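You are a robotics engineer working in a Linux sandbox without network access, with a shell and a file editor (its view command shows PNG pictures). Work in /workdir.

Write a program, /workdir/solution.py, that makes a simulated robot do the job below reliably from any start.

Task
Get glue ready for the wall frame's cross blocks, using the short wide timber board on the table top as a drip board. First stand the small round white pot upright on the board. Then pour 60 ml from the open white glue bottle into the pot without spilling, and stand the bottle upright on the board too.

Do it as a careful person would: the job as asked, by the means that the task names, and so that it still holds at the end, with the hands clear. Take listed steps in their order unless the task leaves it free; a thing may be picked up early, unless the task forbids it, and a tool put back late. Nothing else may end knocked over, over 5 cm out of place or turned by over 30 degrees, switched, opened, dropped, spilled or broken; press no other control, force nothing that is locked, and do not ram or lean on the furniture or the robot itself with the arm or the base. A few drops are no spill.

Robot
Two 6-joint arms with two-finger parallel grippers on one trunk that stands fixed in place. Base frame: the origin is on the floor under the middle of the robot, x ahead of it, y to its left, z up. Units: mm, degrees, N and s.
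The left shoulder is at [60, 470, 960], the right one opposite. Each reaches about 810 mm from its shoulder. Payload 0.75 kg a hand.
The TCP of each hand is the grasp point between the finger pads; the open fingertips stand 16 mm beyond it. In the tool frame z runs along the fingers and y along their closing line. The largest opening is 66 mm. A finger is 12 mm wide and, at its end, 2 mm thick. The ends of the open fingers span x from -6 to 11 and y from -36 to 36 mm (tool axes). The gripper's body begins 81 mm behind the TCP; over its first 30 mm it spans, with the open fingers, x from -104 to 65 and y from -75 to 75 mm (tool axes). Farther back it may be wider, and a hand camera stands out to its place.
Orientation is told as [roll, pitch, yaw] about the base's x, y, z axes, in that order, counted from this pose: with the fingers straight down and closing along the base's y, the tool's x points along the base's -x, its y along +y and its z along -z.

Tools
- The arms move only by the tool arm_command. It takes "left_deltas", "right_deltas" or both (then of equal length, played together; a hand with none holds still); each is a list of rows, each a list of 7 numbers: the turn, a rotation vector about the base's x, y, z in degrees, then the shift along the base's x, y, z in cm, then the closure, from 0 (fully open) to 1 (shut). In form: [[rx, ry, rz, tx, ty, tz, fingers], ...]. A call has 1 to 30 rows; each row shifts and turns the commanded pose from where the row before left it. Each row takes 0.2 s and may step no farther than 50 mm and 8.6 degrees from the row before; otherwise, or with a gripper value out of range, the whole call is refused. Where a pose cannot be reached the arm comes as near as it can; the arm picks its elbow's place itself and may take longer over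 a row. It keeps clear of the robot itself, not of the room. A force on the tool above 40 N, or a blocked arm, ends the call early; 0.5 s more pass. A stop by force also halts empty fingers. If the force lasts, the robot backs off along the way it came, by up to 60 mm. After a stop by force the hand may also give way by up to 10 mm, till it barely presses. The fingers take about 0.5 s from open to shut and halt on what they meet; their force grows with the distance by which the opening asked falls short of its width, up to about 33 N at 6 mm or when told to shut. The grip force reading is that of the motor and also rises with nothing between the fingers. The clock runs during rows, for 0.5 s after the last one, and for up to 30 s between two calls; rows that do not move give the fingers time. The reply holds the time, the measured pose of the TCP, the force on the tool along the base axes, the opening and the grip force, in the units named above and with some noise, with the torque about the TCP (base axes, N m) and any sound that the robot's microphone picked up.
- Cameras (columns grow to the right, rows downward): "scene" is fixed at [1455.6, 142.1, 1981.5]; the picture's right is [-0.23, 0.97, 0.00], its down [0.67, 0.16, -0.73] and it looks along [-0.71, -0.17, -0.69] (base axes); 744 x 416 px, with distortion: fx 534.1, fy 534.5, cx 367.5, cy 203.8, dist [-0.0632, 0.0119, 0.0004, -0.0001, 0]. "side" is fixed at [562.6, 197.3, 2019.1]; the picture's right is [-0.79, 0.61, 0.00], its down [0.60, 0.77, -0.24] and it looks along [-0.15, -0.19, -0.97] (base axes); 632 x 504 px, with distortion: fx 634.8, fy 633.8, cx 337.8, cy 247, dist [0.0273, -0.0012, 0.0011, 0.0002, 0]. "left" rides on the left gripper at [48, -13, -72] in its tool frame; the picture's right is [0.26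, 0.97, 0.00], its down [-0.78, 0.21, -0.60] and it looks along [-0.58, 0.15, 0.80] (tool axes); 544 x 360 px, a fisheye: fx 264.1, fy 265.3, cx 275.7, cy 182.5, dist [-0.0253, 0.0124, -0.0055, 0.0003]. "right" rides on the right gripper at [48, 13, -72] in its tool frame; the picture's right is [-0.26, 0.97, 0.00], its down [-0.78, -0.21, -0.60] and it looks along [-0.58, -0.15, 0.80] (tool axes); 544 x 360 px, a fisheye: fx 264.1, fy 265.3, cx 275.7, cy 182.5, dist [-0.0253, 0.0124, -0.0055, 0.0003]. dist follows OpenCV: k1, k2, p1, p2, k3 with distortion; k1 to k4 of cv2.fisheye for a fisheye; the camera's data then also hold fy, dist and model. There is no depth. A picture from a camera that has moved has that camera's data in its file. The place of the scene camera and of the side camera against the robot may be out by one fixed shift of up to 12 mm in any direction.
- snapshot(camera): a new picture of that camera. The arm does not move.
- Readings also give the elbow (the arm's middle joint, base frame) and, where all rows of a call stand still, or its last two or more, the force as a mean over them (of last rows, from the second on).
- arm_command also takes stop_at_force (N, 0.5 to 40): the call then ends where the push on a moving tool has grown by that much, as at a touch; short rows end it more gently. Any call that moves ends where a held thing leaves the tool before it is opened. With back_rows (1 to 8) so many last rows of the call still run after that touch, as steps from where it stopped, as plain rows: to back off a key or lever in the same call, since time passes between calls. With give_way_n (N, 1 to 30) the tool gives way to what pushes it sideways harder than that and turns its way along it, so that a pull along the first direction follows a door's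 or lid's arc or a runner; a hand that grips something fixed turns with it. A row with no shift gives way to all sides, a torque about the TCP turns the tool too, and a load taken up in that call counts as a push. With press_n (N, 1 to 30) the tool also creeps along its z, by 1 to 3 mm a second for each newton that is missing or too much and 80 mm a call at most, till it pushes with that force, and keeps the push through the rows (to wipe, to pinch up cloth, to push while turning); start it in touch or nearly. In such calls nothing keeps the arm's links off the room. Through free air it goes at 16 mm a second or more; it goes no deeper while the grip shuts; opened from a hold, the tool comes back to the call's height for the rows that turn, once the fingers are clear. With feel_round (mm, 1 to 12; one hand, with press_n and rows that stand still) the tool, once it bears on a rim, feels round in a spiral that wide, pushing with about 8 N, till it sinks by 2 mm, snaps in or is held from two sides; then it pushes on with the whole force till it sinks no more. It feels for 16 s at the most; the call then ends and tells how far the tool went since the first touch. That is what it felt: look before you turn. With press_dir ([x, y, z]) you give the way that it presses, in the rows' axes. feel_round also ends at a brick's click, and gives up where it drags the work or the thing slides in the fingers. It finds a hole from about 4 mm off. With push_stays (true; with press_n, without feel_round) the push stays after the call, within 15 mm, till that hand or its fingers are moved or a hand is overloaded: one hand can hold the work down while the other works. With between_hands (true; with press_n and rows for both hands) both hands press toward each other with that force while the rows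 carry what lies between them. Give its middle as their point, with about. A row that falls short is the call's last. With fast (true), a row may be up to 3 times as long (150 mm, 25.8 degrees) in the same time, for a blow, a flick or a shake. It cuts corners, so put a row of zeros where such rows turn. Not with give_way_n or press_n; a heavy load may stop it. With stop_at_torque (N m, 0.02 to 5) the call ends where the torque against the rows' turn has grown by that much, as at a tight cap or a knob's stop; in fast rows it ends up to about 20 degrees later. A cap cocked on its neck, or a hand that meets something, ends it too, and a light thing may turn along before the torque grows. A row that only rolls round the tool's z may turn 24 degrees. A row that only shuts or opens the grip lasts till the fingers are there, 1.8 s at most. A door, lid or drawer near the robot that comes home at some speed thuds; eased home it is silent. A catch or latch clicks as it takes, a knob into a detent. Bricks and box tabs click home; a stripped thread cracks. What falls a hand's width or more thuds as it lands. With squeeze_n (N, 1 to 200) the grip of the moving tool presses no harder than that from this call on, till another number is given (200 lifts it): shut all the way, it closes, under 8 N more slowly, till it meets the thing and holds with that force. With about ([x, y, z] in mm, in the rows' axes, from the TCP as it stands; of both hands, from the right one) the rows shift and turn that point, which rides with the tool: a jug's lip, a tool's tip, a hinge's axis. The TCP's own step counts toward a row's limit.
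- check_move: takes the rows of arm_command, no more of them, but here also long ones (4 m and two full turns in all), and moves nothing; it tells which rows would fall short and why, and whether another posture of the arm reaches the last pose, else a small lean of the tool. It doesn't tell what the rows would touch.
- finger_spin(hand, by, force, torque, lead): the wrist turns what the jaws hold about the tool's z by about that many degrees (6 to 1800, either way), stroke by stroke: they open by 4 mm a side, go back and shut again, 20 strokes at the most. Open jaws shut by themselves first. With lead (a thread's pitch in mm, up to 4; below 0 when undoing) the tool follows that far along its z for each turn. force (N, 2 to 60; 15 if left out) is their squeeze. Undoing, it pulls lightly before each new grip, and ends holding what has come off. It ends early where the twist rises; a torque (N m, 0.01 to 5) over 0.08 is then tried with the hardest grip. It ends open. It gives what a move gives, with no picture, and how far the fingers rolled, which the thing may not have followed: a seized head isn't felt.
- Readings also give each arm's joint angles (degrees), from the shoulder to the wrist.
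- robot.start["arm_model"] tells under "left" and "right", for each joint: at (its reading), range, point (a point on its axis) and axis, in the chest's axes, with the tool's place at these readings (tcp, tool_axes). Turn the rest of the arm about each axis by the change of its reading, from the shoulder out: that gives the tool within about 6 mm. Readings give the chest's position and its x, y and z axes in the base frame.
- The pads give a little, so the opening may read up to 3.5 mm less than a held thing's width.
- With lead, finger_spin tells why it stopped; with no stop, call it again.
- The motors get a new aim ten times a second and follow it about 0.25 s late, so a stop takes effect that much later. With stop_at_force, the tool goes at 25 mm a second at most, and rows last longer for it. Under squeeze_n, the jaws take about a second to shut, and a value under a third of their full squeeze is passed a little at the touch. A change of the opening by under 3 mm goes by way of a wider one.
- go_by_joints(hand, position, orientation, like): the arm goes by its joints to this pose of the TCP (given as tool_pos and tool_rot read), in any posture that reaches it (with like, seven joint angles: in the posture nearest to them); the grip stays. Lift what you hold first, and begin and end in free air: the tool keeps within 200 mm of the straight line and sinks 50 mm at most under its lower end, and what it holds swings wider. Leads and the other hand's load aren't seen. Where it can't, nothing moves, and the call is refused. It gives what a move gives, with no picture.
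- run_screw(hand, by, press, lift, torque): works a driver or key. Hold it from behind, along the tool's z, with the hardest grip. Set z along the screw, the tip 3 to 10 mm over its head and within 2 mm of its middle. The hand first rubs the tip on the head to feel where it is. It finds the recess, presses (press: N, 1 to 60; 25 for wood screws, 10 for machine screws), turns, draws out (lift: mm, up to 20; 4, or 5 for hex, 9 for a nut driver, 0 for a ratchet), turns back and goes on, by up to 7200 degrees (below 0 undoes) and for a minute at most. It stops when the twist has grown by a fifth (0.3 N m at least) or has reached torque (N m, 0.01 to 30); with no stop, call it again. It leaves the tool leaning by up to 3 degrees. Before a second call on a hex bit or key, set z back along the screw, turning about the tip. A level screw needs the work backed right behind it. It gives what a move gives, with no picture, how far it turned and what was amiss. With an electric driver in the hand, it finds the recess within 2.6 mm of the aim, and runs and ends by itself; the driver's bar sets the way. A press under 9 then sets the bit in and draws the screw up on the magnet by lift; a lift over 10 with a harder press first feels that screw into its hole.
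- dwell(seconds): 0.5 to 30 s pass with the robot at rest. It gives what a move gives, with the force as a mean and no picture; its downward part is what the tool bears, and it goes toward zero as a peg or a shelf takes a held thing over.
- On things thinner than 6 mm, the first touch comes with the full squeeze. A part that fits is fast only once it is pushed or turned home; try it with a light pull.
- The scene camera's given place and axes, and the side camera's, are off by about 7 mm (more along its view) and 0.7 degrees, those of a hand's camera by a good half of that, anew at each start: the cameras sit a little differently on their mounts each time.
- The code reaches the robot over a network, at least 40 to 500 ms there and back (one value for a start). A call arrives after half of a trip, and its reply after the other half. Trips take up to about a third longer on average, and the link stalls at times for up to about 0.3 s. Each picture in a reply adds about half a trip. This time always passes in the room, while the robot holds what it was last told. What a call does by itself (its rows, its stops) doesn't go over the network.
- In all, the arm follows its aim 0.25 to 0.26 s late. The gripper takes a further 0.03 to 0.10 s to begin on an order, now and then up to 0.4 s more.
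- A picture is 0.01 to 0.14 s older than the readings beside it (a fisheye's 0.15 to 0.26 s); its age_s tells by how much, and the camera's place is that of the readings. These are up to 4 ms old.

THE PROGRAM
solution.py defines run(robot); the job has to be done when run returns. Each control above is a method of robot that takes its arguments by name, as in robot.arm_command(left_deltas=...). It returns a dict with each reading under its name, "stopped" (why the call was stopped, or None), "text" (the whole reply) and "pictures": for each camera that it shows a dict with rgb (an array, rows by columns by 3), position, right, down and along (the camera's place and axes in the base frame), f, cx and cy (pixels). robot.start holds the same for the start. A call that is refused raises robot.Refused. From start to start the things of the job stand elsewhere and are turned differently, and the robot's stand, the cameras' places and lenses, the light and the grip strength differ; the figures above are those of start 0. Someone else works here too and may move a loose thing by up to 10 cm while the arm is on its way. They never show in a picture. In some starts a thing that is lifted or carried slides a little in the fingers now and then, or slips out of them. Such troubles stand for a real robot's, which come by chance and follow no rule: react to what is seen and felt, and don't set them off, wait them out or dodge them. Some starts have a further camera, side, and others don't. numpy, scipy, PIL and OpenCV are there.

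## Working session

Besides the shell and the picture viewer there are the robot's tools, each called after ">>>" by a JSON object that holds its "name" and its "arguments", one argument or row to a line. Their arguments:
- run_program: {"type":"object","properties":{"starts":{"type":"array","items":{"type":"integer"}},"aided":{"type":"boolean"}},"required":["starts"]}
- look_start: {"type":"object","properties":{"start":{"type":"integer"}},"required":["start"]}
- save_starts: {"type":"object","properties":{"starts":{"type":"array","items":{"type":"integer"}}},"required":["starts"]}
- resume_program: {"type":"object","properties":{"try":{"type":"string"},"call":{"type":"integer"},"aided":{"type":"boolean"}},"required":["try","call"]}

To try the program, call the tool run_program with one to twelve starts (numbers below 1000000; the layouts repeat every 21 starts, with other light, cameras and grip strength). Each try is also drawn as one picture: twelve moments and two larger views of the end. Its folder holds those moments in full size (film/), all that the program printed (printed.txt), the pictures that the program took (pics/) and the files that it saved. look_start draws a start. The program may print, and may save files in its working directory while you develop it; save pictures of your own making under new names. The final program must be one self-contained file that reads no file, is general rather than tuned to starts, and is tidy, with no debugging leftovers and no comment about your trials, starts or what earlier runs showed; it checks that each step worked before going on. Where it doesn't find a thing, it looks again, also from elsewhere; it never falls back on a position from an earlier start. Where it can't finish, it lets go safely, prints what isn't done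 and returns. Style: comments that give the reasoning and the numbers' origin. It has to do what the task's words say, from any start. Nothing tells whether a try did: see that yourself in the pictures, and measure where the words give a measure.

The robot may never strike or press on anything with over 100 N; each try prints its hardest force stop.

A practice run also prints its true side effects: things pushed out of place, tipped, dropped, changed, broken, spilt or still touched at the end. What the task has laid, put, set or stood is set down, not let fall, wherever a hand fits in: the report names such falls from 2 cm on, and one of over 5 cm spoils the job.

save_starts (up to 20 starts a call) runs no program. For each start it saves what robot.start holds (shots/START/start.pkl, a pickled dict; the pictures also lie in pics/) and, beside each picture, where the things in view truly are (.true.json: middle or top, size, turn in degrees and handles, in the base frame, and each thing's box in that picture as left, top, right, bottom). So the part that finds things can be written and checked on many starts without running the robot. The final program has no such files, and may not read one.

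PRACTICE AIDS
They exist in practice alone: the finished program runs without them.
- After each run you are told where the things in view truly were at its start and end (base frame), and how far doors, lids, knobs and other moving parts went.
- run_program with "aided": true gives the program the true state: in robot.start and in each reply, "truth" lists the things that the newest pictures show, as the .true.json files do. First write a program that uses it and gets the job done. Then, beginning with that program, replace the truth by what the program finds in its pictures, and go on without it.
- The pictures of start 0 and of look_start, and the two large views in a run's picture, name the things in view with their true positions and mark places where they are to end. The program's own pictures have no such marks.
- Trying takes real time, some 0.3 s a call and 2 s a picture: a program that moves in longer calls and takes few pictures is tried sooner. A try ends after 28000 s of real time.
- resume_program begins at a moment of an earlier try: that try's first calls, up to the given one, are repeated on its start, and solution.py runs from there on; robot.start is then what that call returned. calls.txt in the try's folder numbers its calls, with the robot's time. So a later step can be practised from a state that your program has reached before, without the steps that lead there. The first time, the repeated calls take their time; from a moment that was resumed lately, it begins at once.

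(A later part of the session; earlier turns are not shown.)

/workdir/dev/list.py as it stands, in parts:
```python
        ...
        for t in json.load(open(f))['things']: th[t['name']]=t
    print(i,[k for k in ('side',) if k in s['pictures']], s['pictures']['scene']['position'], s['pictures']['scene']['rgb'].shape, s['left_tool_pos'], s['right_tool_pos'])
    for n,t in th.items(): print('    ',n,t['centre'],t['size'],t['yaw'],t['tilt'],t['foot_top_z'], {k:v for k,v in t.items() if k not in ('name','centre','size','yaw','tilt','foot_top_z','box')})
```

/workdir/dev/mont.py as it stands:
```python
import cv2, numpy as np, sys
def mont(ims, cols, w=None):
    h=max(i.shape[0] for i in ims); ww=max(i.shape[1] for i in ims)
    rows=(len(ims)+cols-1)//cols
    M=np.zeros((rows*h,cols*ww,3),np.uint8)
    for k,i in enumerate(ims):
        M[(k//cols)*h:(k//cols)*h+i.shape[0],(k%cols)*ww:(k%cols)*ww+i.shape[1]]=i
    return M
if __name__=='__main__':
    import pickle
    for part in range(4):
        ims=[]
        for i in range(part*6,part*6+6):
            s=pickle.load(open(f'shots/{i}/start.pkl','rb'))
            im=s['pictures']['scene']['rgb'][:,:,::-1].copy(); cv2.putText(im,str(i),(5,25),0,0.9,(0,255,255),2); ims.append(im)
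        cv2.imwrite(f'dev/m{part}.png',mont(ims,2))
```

View /workdir/dev/m0.png

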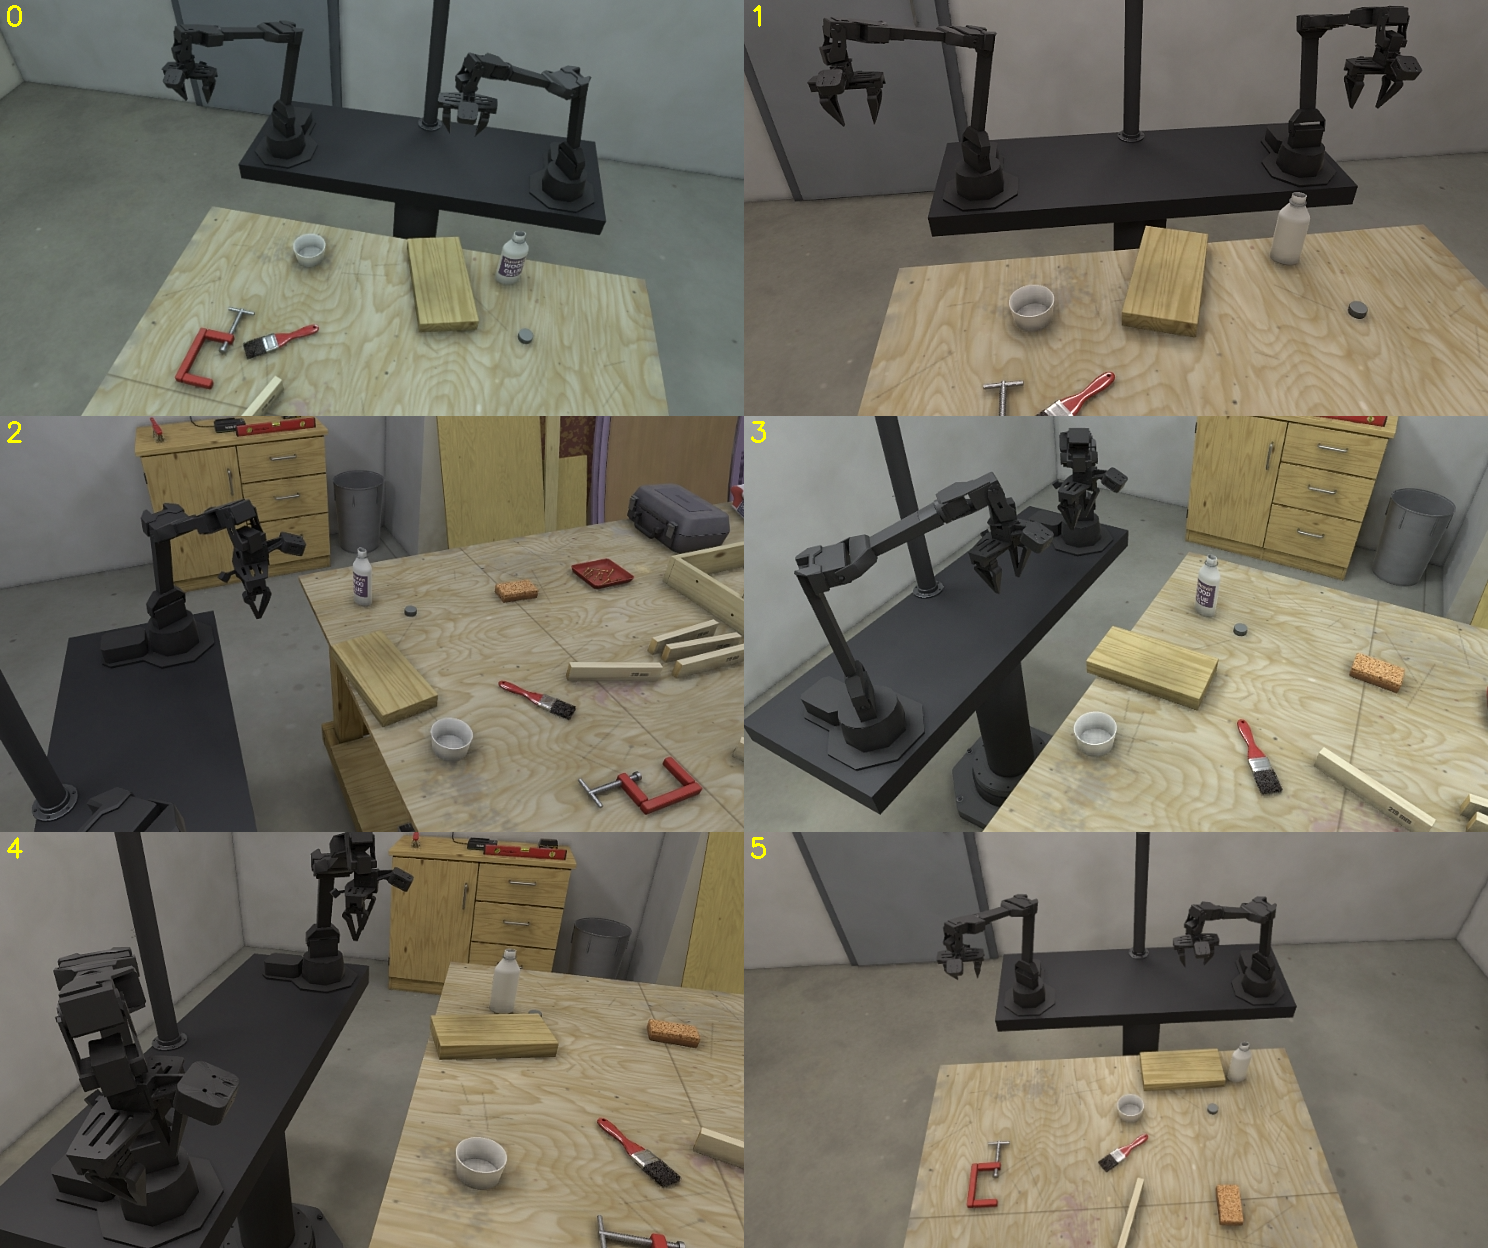

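View /workdir/dev/m1.png

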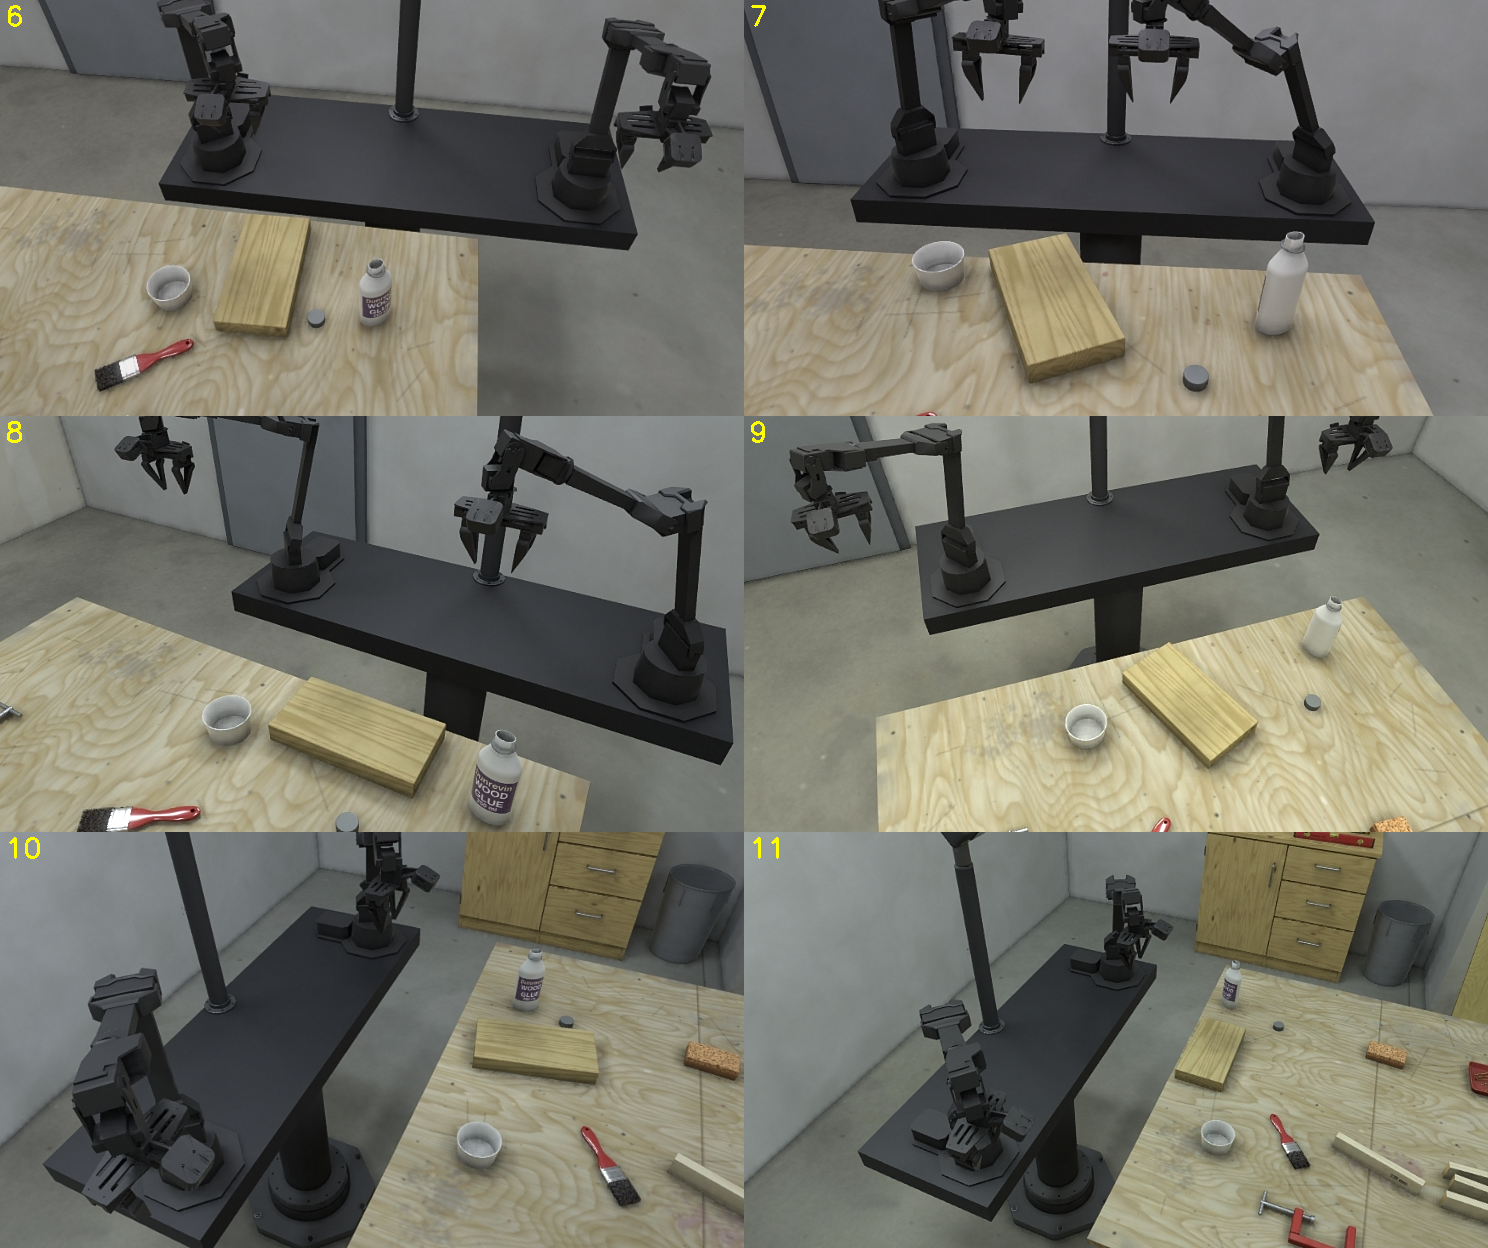

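View /workdir/dev/m2.png

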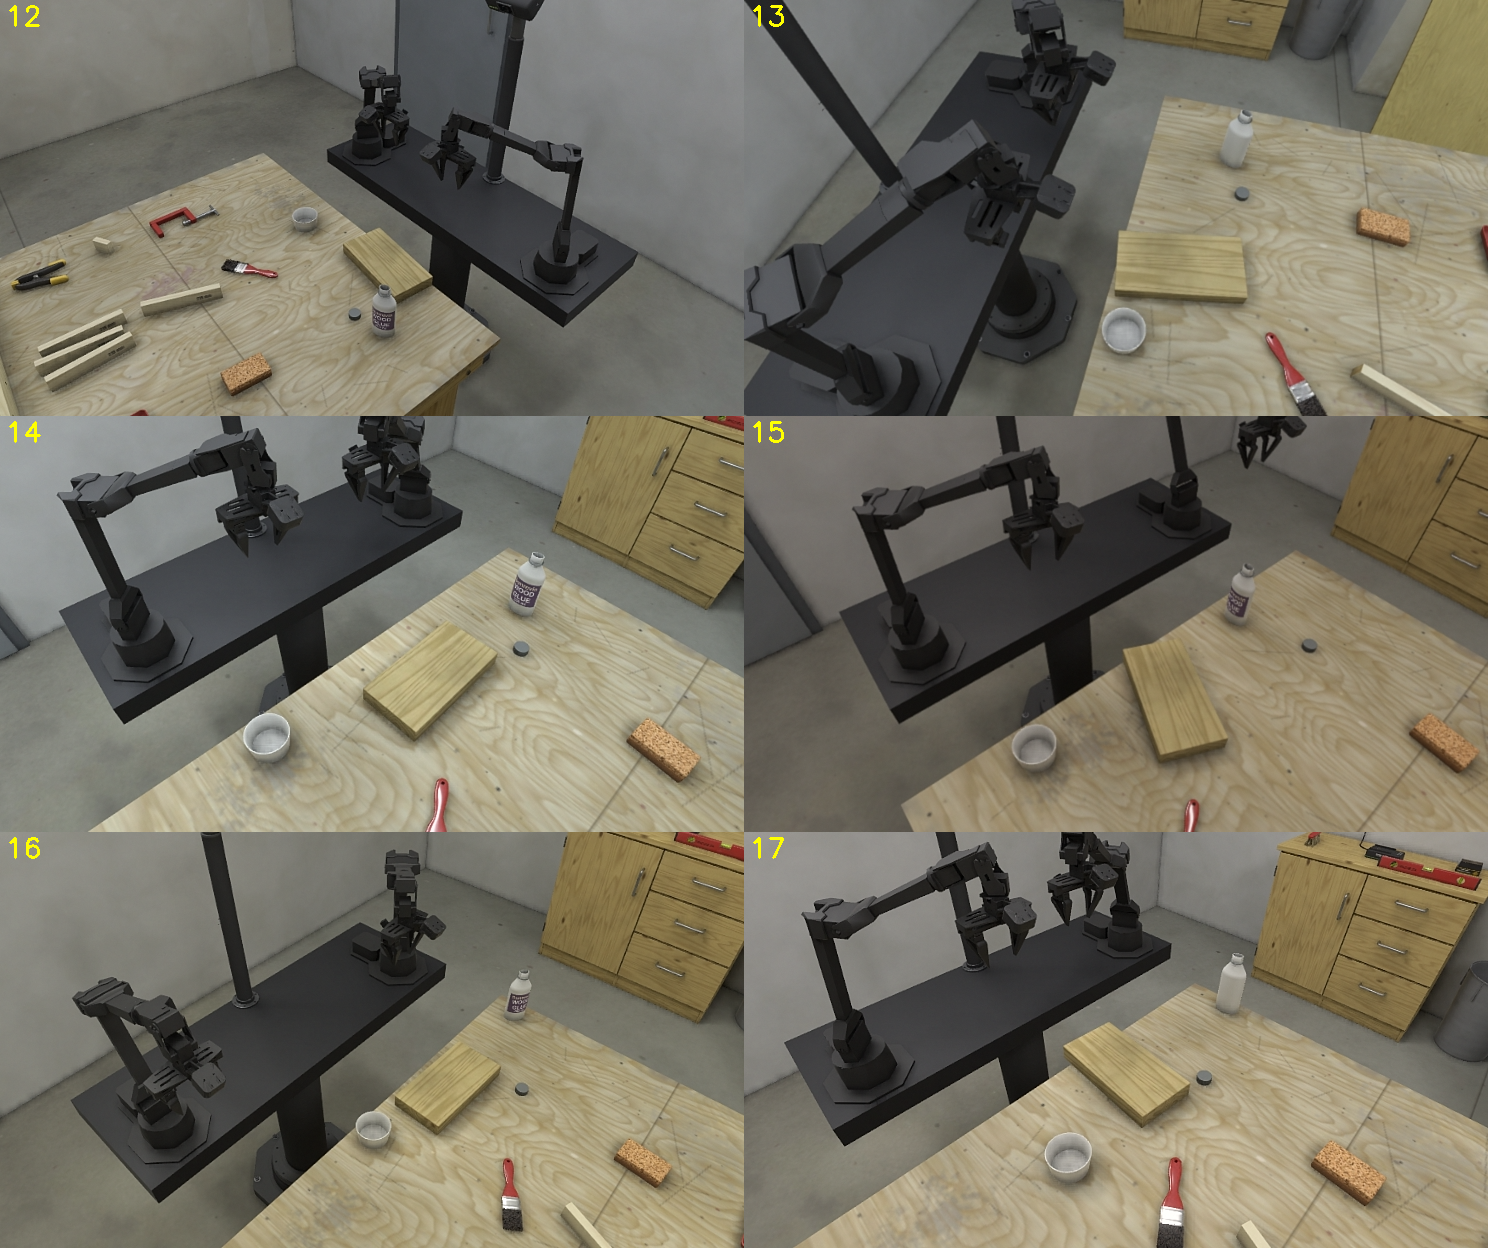

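```bash
cd /workdir; cat > dev/m2.py <<'E'
import pickle,json,glob,cv2,numpy as np,sys
sys.path.insert(0,'dev')
from mont import mont
ims=[];cb=[];cp=[]
for i in range(21):
    s=pickle.load(open(f'shots/{i}/start.pkl','rb'))
    p=s['pictures']['side']
    im=p['rgb'][:,:,::-1].copy(); cv2.putText(im,str(i),(5,25),0,0.9,(0,255,255),2); ims.append(cv2.resize(im,None,fx=0.6,fy=0.6,interpolation=cv2.INTER_AREA))
    print(i,p['position'],p['along'],p['f'],s['pictures']['scene']['f'],s['pictures']['left']['f'])
    for t in json.load(open(f'shots/{i}/pics/000_scene.true.json'))['things']:
        l,tp,r,b=t['box']; im=s['pictures']['scene']['rgb'][:,:,::-1]
        if t['name']=='glue bottle' and i in (1,4,7,8,14,17):
            c=im[max(tp-8,0):b+8,max(l-12,0):r+12]; cb.append(cv2.resize(c,None,fx=480/c.shape[0],fy=480/c.shape[0],interpolation=cv2.INTER_CUBIC))
cv2.imwrite('dev/ms.png',mont(ims[:16],4))
cv2.imwrite('dev/mb.png',mont(cb,6))
E
python3 dev/m2.py
```

```text
0 [ 562.6  197.3 2019.1] [-0.1484 -0.1906 -0.9704] 634.8 534.1 264.1
1 [ 453.6  239.7 2110. ] [ 0.0144 -0.2882 -0.9575] 636.5 534.1 264.1
2 [ 558.1 -267.1 2083.8] [-0.1754  0.1874 -0.9665] 510.6 534.1 264.1
3 [ 696.3  132.6 2211.5] [-0.2275 -0.163  -0.96  ] 708.2 534.1 264.1
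4 [ 665.6 -339.5 2054.9] [-0.2405  0.1557 -0.9581] 482.8 534.1 264.1
5 [ 392.1 -185.7 2053. ] [ 0.1458  0.2623 -0.9539] 708.2 534.1 264.1
6 [ 525.6   68.  2048.5] [-0.1205 -0.2323 -0.9652] 708.2 534.1 264.1
7 [ 489.   173.1 2239. ] [ 0.0028 -0.1525 -0.9883] 708.2 532.1 264.1
8 [ 612.2  132.9 1979.8] [-0.1546 -0.1607 -0.9748] 708.2 534.1 264.1
9 [ 624.  -290.2 2160.6] [-0.1706  0.0976 -0.9805] 506.0 528.1 264.1
10 [ 642.   129.8 2011.7] [-0.1902 -0.1696 -0.967 ] 693.5 534.1 264.1
11 [ 585.6  221.9 2035.7] [-0.1379 -0.186  -0.9728] 612.4 534.1 264.1
12 [ 402.3   71.2 1903.7] [ 0.1008 -0.0103 -0.9949] 615.2 534.1 264.1
13 [ 798.   255.9 2162.5] [-0.2688 -0.1983 -0.9426] 708.2 408.0 264.1
14 [ 561.9  294.2 2253.5] [-0.0733 -0.2961 -0.9523] 653.7 444.0 264.1
15 [ 532.7  134.  2043.6] [-0.1246 -0.2343 -0.9641] 625.9 450.7 264.1
16 [ 563.2  349.9 1963.2] [-0.1894 -0.2498 -0.9496] 501.7 534.1 264.1
17 [ 542.7  254.8 1937. ] [-0.0659 -0.28   -0.9577] 513.3 417.0 264.1
18 [ 511.7  252.3 2002.3] [-0.0942 -0.3224 -0.9419] 552.5 534.1 264.1
19 [ 200.8 -369.9 2031.8] [ 0.319   0.3956 -0.8612] 676.3 534.1 264.1
20 [ 629.7 -387.5 2051.1] [-0.2569  0.2469 -0.9344] 521.9 373.8 264.1
```

View /workdir/dev/ms.png

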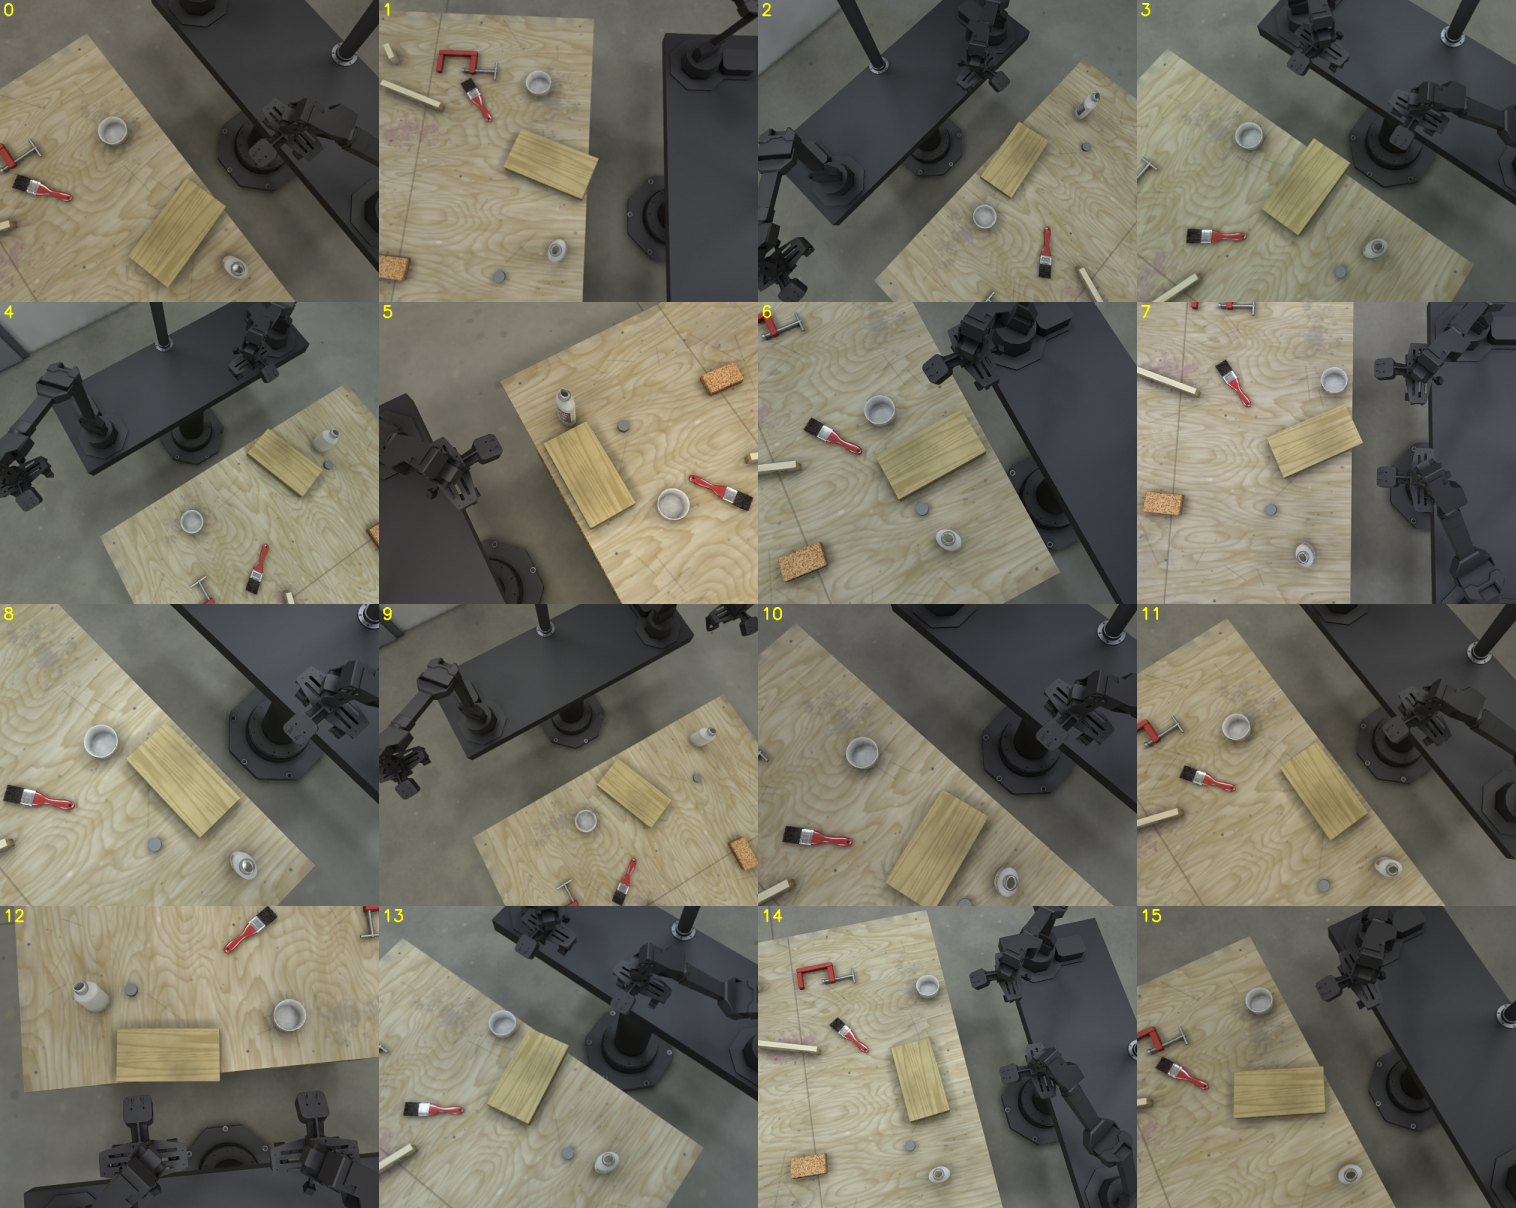

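View /workdir/dev/mb.png

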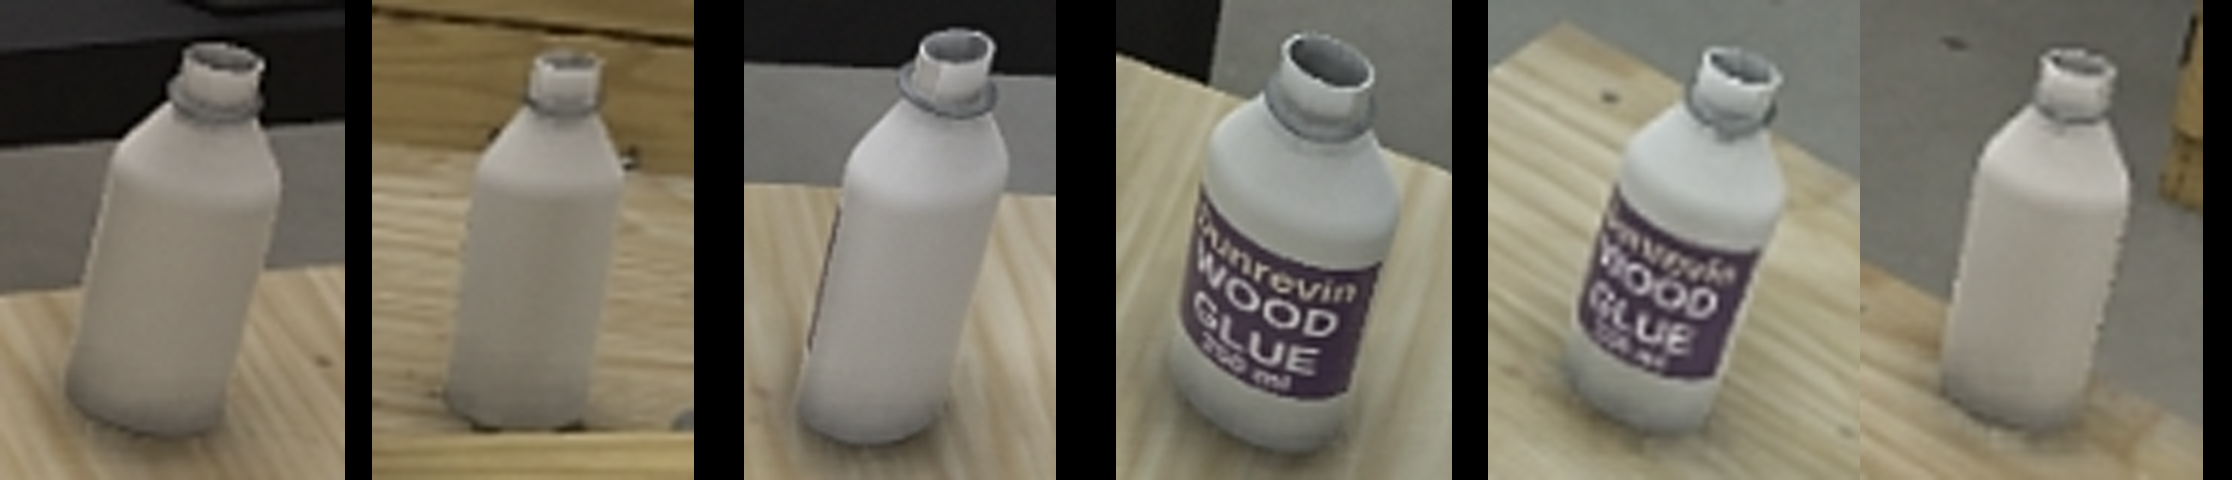

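```bash
cd /workdir; cat > solution.py <<'E'
import os, sys, time
import numpy as np
def show(tag, r):
    print('---', tag, {k: v for k, v in r.items() if k not in ('pictures', 'text', 'arm_model')}, list(r.get('pictures', {})))
    print(r['text'])
def run(robot):
    print(os.getcwd(), sys.version, os.listdir('.'), os.path.exists('/workdir/dev'))
    print([a for a in dir(robot) if not a.startswith('_')])
    print(robot.start.get('truth'))
    r = robot.arm_command(right_deltas=[[0,0,0,0,0,0,0]]); show('still', r)
    r = robot.arm_command(right_deltas=[[0,0,0,2,3,0,0]]*10); show('move', r)
    r = robot.arm_command(right_deltas=[[0,0,0,0,0,0,0]]*2); show('still', r)
    r = robot.arm_command(right_deltas=[[0,0,0,0,0,0,0]]*2); show('still', r)
    r = robot.snapshot(camera='right'); show('snap', r)
    r = robot.dwell(seconds=0.5); show('dwell', r)
    r = robot.check_move(left_deltas=[[0,-75,0,10,20,-10,0]]); show('check', r)
    r = robot.go_by_joints(hand='left', position=[450,450,1060], orientation=[0,-70,-10]); show('joints', r)
    r = robot.arm_command(left_deltas=[[0,0,0,0,0,0,1]]); show('shut', r)
E
```

```text
(no output)
```

>>> {"name": "run_program", "arguments": {
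  "starts": [0],
  "aided": true
}}

```text
start 0: the program ran to its end; ended at 14 s after 9 calls; force stops 0; side effects: none; picture: runs/003_start0/film.png
truly, at the start (base frame, mm): glue pot middle [571.0, -217.0, 923.0], turned -109.0 degrees; dusty timber offcut middle [592.0, 133.0, 919.0], turned 16.0 degrees; glue bottle middle [527.0, 301.0, 984.0], turned 109.0 degrees
truly, at the end (base frame, mm): glue pot middle [571.0, -217.0, 923.0], turned -109.0 degrees; dusty timber offcut middle [592.0, 133.0, 919.0], turned 16.0 degrees; glue bottle middle [527.0, 301.0, 984.0], turned 109.0 degrees; glue bottle cap middle [700.0, 350.0, 908.0], turned -90.0 degrees; clamp screw middle [822.0, -325.0, 910.0], turned to 0.0 degrees (shut 0.0, open 5400.0)
truly, parts that move: clamp screw turns from 0 (shut) to 5400 (open) degrees: 0 at the start, 0 to 0 on the way, 0 at the end
 13.6, 'left_tool_pos': [452.4, 451.0, 1049.9], 'left_tool_rot': [-0.6, -68.7, -9.3], 'left_contact_force': [14.8, 1.8, 2.2], 'left_mean force': [14.92, 1.76, 1.73], 'left_moment': [0.16, 0.08, 0.11], 'left_gripper_width': 0.0, 'left_finger_force': 23.0, 'left_joint angles': [-3.6, -22.0, 0.0, 139.3, -67.3, -13.8, 61.9], 'left_elbow': [3.5, 465.2, 1261.3], 'right_tool_pos': [466.5, -343.5, 1144.0], 'right_tool_rot': [0.5, 1.2, 0.1], 'right_contact_force': [-11.4, -3.2, -7.8], 'right_mean force': [-11.62, -4.24, -7.35], 'right_moment': [-0.02, -0.24, 0.02], 'right_gripper_width': 65.9, 'right_finger_force': 0.1, 'right_joint angles': [16.9, 19.0, 0.0, 47.6, 1.0, 114.5, 17.1], 'right_elbow': [207.7, -423.5, 1225.6], "left joints allow a turn about the tool's z of": [240.0, -110.0], 'chest position': [-0.1, 0.1, 960.1], 'chest axes': [[1.0, 0.0, 0.0], [0.0,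 1.0, 0.0], [0.0, 0.0, 1.0]], 'truth': [{'name': 'glue pot', 'centre': [571.0, -217.0, 923.0], 'size': [84.0, 82.0, 45.0], 'yaw': -109.0, 'tilt': 0, 'foot_top_z': [900.0, 945.0]}, {'name': 'dusty timber offcut', 'centre': [592.0, 133.0, 919.0], 'size': [270.0, 140.0, 38.0], 'yaw': 16.0, 'tilt': 0, 'foot_top_z': [900.0, 938.0]}, {'name': 'glue bottle', 'centre': [527.0, 301.0, 984.0], 'size': [64.0, 45.0, 168.0], 'yaw': 109.0, 'tilt': 0, 'foot_top_z': [900.0, 1068.0]}, {'name': 'glue bottle cap', 'centre': [700.0, 350.0, 908.0], 'size': [34.0, 34.0, 16.0], 'yaw': -90.0, 'tilt': 0, 'foot_top_z': [900.0, 916.0]}, {'name': 'clamp screw', 'centre': [822.0, -325.0, 910.0], 'moves': 'turns', 'axis': [1.0, 0.0, 0.0], 'pivot': [785.0, -325.0, 910.0], 'now': 0.0, 'shut_open': [0.0, 5400.0]}]} []
time: 13.6
left_tool_pos: [452.4, 451.0, 1049.9]
left_tool_rot: [-0.6, -68.7, -9.3]
left_contact_force: [14.8, 1.8, 2.2]
left_mean force: [14.92, 1.76, 1.73]
left_moment: [0.16, 0.08, 0.11]
left_gripper_width: 0.0
left_finger_force: 23.0
left_joint angles: [-3.6, -22.0, 0.0, 139.3, -67.3, -13.8, 61.9]
left_elbow: [3.5, 465.2, 1261.3]
right_tool_pos: [466.5, -343.5, 1144.0]
right_tool_rot: [0.5, 1.2, 0.1]
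right_contact_force: [-11.4, -3.2, -7.8]
right_mean force: [-11.62, -4.24, -7.35]
right_moment: [-0.02, -0.24, 0.02]
right_gripper_width: 65.9
right_finger_force: 0.1
right_joint angles: [16.9, 19.0, 0.0, 47.6, 1.0, 114.5, 17.1]
right_elbow: [207.7, -423.5, 1225.6]
left joints allow a turn about the tool's z of: [240.0, -110.0]
chest position: [-0.1, 0.1, 960.1]
chest axes: [[1.0, 0.0, 0.0], [0.0, 1.0, 0.0], [0.0, 0.0, 1.0]]
```

```bash
cd /workdir; ls -R runs/003_start0; cat runs/003_start0/calls.txt; grep -v "^---" runs/003_start0/printed.txt | grep -v "elbow\|chest" | cut -c1-400 | head -130; grep "^---" runs/003_start0/printed.txt | rev | cut -c1-60 | rev
```

```text
runs/003_start0:
calls.txt
film
film.png
pics
printed.txt
solution.py

runs/003_start0/film:
00_0s.png
01_0s.png
02_5s.png
03_5s.png
04_5s.png
05_5s.png
06_12s.png
07_12s.png
08_12s.png
09_12s.png
10_14s.png
11_14s.png

runs/003_start0/pics:
000_left.json
000_left.png
000_right.json
000_right.png
000_scene.json
000_scene.png
000_side.json
000_side.png
006_right.json
006_right.png
1 1.0 s arm_command
2 3.8 s arm_command
3 5.1 s arm_command
4 6.4 s arm_command
5 6.7 s snapshot
6 8.3 s dwell
7 8.6 s check_move
8 12.1 s go_by_joints
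9 13.6 s arm_command
/workdir/runs/003_start0 3.13.15 (main, Aug  5 2026, 12:25:43) [GCC 15.3.0] ['.link', 'solution.py', 'printed.txt', 'pics'] True
['Refused', 'start']
[{'name': 'glue pot', 'centre': [571.0, -217.0, 923.0], 'size': [84.0, 82.0, 45.0], 'yaw': -109.0, 'tilt': 0, 'foot_top_z': [900.0, 945.0]}, {'name': 'dusty timber offcut', 'centre': [592.0, 133.0, 919.0], 'size': [270.0, 140.0, 38.0], 'yaw': 16.0, 'tilt': 0, 'foot_top_z': [900.0, 938.0]}, {'name': 'glue bottle', 'centre': [527.0, 301.0, 984.0], 'size': [64.0, 45.0, 168.0], 'yaw': 109.0, 'tilt': 0
time: 1.0
left_tool_pos: [260.4, 129.3, 1152.0]
left_tool_rot: [0.6, 0.2, -0.1]
left_contact_force: [1.4, -1.2, 1.7]
left_mean force: [1.49, -0.91, 1.5]
left_moment: [0.0, 0.1, -0.02]
left_gripper_width: 66.1
left_finger_force: 0.0
left_joint angles: [59.6, 11.5, 0.0, 57.1, -0.1, 112.0, 59.5]
right_tool_pos: [266.1, -643.4, 1144.8]
right_tool_rot: [1.1, 1.3, 0.0]
right_contact_force: [-0.8, 0.6, -2.2]
right_mean force: [-1.18, 0.83, -2.76]
right_moment: [-0.23, -0.13, -0.02]
right_gripper_width: 65.9
right_finger_force: 0.0
right_joint angles: [-40.1, -13.9, 0.0, 88.7, 0.0, 107.0, -40.1]
right joints allow a turn about the tool's z of: [210.0, -130.0]
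time: 3.8
left_tool_pos: [260.3, 129.3, 1151.9]
left_tool_rot: [0.6, 0.2, -0.1]
left_contact_force: [1.6, 0.2, 1.4]
left_moment: [0.0, 0.09, -0.03]
left_gripper_width: 66.1
left_finger_force: 0.2
left_joint angles: [59.6, 11.5, 0.0, 57.1, -0.1, 112.0, 59.5]
right_tool_pos: [465.2, -345.0, 1143.2]
right_tool_rot: [0.5, 1.3, 0.0]
right_contact_force: [-18.7, -6.4, -14.3]
right_moment: [0.0, -0.34, -0.05]
right_gripper_width: 65.9
right_finger_force: 0.1
right_joint angles: [16.7, 18.6, 0.0, 48.4, 0.9, 114.2, 17.1]
right joints allow a turn about the tool's z of: [150.0, -190.0]
time: 5.1
left_tool_pos: [260.3, 129.2, 1151.9]
left_tool_rot: [0.6, 0.2, -0.1]
left_contact_force: [2.0, -0.4, 1.0]
left_mean force: [1.14, -0.63, 0.91]
left_moment: [-0.01, 0.1, -0.03]
left_gripper_width: 66.1
left_finger_force: 0.1
left_joint angles: [59.6, 11.5, 0.0, 57.1, -0.1, 112.0, 59.5]
right_tool_pos: [466.3, -344.1, 1143.8]
right_tool_rot: [0.5, 1.2, 0.0]
right_contact_force: [-19.6, -6.3, -14.4]
right_mean force: [-20.41, -6.8, -15.39]
right_moment: [0.04, -0.39, 0.03]
right_gripper_width: 65.9
right_finger_force: 0.0
right_joint angles: [16.8, 18.8, 0.0, 47.8, 0.9, 114.4, 17.1]
right joints allow a turn about the tool's z of: [150.0, -190.0]
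time: 6.4
left_tool_pos: [260.2, 129.2, 1151.9]
left_tool_rot: [0.6, 0.2, -0.1]
left_contact_force: [0.4, -0.6, 1.0]
left_mean force: [0.98, -0.52, 1.01]
left_moment: [-0.01, 0.1, -0.03]
left_gripper_width: 66.1
left_finger_force: 0.1
left_joint angles: [59.6, 11.5, 0.0, 57.1, -0.1, 112.0, 59.5]
right_tool_pos: [466.4, -344.0, 1144.0]
right_tool_rot: [0.5, 1.2, 0.0]
right_contact_force: [-17.4, -5.7, -13.4]
right_mean force: [-18.46, -5.96, -13.7]
right_moment: [0.04, -0.36, 0.03]
right_gripper_width: 65.9
right_finger_force: 0.0
right_joint angles: [16.8, 18.9, 0.0, 47.8, 0.9, 114.4, 17.1]
right joints allow a turn about the tool's z of: [150.0, -190.0]
taken
time: 8.3
left_tool_pos: [260.2, 129.2, 1151.9]
left_tool_rot: [0.6, 0.2, -0.1]
left_contact_force: [0.7, -0.9, 0.8]
left_mean force: [0.49, -0.63, 0.84]
left_moment: [-0.02, 0.08, -0.02]
left_gripper_width: 66.1
left_finger_force: 0.1
left_joint angles: [59.7, 11.5, 0.0, 57.1, -0.1, 112.0, 59.5]
right_tool_pos: [466.5, -343.9, 1144.1]
right_tool_rot: [0.5, 1.2, 0.1]
right_contact_force: [-14.5, -5.8, -11.0]
right_mean force: [-16.01, -5.49, -11.52]
right_moment: [0.04, -0.3, 0.01]
right_gripper_width: 65.9
right_finger_force: 0.1
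right_joint angles: [16.8, 18.9, 0.0, 47.7, 0.9, 114.4, 17.1]
every row is in reach
time: 12.1
left_tool_pos: [452.9, 450.7, 1050.5]
left_tool_rot: [-0.4, -68.5, -9.6]
left_contact_force: [15.0, -0.7, 1.0]
left_moment: [0.1, 0.17, 0.35]
left_gripper_width: 66.1
left_finger_force: 0.1
left_joint angles: [-3.6, -21.8, 0.0, 139.0, -68.3, -13.6, 62.8]
right_tool_pos: [466.5, -343.6, 1144.0]
right_tool_rot: [0.5, 1.2, 0.1]
right_contact_force: [-11.7, -4.5, -7.7]
right_moment: [0.0, -0.23, -0.01]
right_gripper_width: 65.9
right_finger_force: 0.0
right_joint angles: [16.9, 19.0, 0.0, 47.6, 1.0, 114.5, 17.1]
time: 13.6
left_tool_pos: [452.4, 451.0, 1049.9]
left_tool_rot: [-0.6, -68.7, -9.3]
left_contact_force: [14.8, 1.8, 2.2]
left_mean force: [14.92, 1.76, 1.73]
left_moment: [0.16, 0.08, 0.11]
left_gripper_width: 0.0
left_finger_force: 23.0
left_joint angles: [-3.6, -22.0, 0.0, 139.3, -67.3, -13.8, 61.9]
right_tool_pos: [466.5, -343.5, 1144.0]
right_tool_rot: [0.5, 1.2, 0.1]
right_contact_force: [-11.4, -3.2, -7.8]
right_mean force: [-11.62, -4.24, -7.35]
right_moment: [-0.02, -0.24, 0.02]
right_gripper_width: 65.9
right_finger_force: 0.1
right_joint angles: [16.9, 19.0, 0.0, 47.6, 1.0, 114.5, 17.1]
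left joints allow a turn about the tool's z of: [240.0, -110.0]bash: rev: command not found
bash: rev: command not found
```

```bash
cd /workdir; cat > dev/lib.py <<'E'
import numpy as np, cv2, pickle, math
from scipy.spatial.transform import Rotation as Rot
R0=np.diag([-1.,1.,-1.])
def unit(v): v=np.asarray(v,float); return v/np.linalg.norm(v)
def rpy2R(rpy): return Rot.from_euler('xyz',rpy,degrees=True).as_matrix()@R0
def R2rpy(R): return Rot.from_matrix(R@R0).as_euler('xyz',degrees=True)
def rv(v): return Rot.from_rotvec(v,degrees=True).as_matrix()
def rotvec(R): return Rot.from_matrix(R).as_rotvec(degrees=True)
def Rz(a): return rv([0,0,a])
def tool(az,down,roll=0):
    "tool z at azimuth az, 'down' degrees under level; roll about z"
    return Rz(az)@rv([0,down-90,0])@R0@Rz(roll)
def project(p,X):
    X=np.asarray(X,float)-p['position']
    x,y,z=X@np.asarray(p['right']),X@np.asarray(p['down']),X@np.asarray(p['along'])
    d=p['dist']
    if p['model']=='fisheye':
        r=np.hypot(x,y)+1e-9; t=np.arctan2(r,z); t2=t*t
        s=t*(1+t2*(d[0]+t2*(d[1]+t2*(d[2]+t2*d[3]))))/r
        u,v=x*s,y*s
    else:
        x=x/z;y=y/z;r2=x*x+y*y;k=1+r2*(d[0]+r2*(d[1]+r2*d[4]))
        u=x*k+2*d[2]*x*y+d[3]*(r2+2*x*x); v=y*k+d[2]*(r2+2*y*y)+2*d[3]*x*y
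    return np.stack([p['cx']+p['f']*u,p['cy']+p['fy']*v],-1)
class Rig:
    def __init__(s,robot):
        s.robot=robot; s.r=robot.start; s.grip={h:1-s.r[h+'_gripper_width']/66 for h in('left','right')}
        s.grip={h:float(np.clip(g,0,1)) for h,g in s.grip.items()}
        s.log=[]; s.truth={t['name']:t for t in robot.start.get('truth',[])}
    def upd(s,r):
        s.r=r
        for t in r.get('truth',[]): s.truth[t['name']]=t
        if r.get('stopped'): print('STOPPED',r['stopped'])
        extra=[l for l in r['text'].split('\n') if not l.startswith(('left','right','chest','time'))]
        if extra: print('TEXT',extra)
        return r
    def pose(s,h): return np.array(s.r[h+'_tool_pos']),rpy2R(s.r[h+'_tool_rot'])
    def state(s,h,tag=''):
        r=s.r; print(f"{tag} t={r['time']} {h} p={r[h+'_tool_pos']} rot={r[h+'_tool_rot']} F={r[h+'_contact_force']} w={r[h+'_gripper_width']} ff={r[h+'_finger_force']} q={r[h+'_joint angles']}")
    def step(s,h,d=(0,0,0),w=(0,0,0),grip=None,mm=30,deg=6,still=0,**kw):
        if grip is not None: s.grip[h]=grip
        d=np.array(d,float);w=np.array(w,float)
        n=max(1,math.ceil(np.linalg.norm(d)/mm),math.ceil(np.linalg.norm(w)/deg))
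        rows=[[*(w/n),*(d/n/10),s.grip[h]]]*n+[[0]*6+[s.grip[h]]]*still
        rows=[[float(x) for x in r] for r in rows]
        for i in range(0,len(rows),30): s.upd(s.robot.arm_command(**{h+'_deltas':rows[i:i+30]},**kw))
        return s.r
    def goto(s,h,p,R=None,tries=2,tol=2,**kw):
        for k in range(tries):
            p0,R1=s.pose(h); w=np.zeros(3) if R is None else rotvec(R@R1.T)
            if k and np.linalg.norm(p-p0)<tol and np.linalg.norm(w)<1: break
            s.step(h,np.array(p)-p0,w,**kw)
    def joints(s,h,p,R,**kw):
        s.upd(s.robot.go_by_joints(hand=h,position=[float(x) for x in p],orientation=[float(x) for x in R2rpy(R)],**kw))
    def snap(s,c,tag=''):
        r=s.robot.snapshot(camera=c)
        for t in r.get('truth',[]): s.truth[t['name']]=t
        p=r['pictures'][c]
        s.log.append(dict(cam=c,tag=tag,pic=p,r={k:v for k,v in s.r.items() if k not in('pictures','text')},truth=dict(s.truth),keys={k:v for k,v in r.items() if k not in('pictures','truth')}))
        return p
    def save(s): pickle.dump(s.log,open('log.pkl','wb'))
E
cat > solution.py <<'E'
import sys; sys.path.insert(0,'/workdir/dev')
from lib import *
def run(robot):
    g=Rig(robot)
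    try: go(g)
    finally: g.save()
def go(g):
    pot=np.array(g.truth['glue pot']['centre']); bot=np.array(g.truth['glue bottle']['centre']); brd=np.array(g.truth['dusty timber offcut']['centre'])
    az=np.degrees(np.arctan2(pot[1]+470,pot[0]-60))
    h='right'
    R=tool(az,90)
    g.goto(h,[pot[0]-20,pot[1]-10,1080],R); g.state(h); g.snap(h,'pot1')
    g.goto(h,[pot[0],pot[1],1000],R); g.state(h); g.snap(h,'pot2')
    R=tool(az,60)
    g.goto(h,np.array([pot[0],pot[1],960])-R[:,2]*60,R); g.state(h); g.snap(h,'pot3')
    R=tool(az,90)
    c=np.array([pot[0],pot[1],0])-R[:,1]*39
    g.goto(h,c+[0,0,985],R,grip=0.4); g.state(h); g.snap(h,'pot4')
    g.goto(h,c+[0,0,938],R,mm=10); g.state(h); g.snap(h,'pot5'); g.snap('scene')
    g.step(h,grip=1,still=2); g.state(h); g.snap(h,'pot6'); print(g.truth['glue pot'])
    g.step(h,[0,0,70],mm=15); g.state(h); g.snap(h,'pot7'); print(g.truth['glue pot']); g.snap('scene')
    h='left'
    for az,d,z,dn in ((19,100,1060,25),(19,70,1000,15),(-30,80,1030,20),(-40,30,1130,60)):
        R=tool(az,dn); p=np.array([bot[0],bot[1],z])-Rz(az)@[d,0,0]
        if d==100: g.joints(h,p,R)
        g.goto(h,p,R); g.state(h); g.snap(h,'bot')
E
```

```text
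(no output)
```

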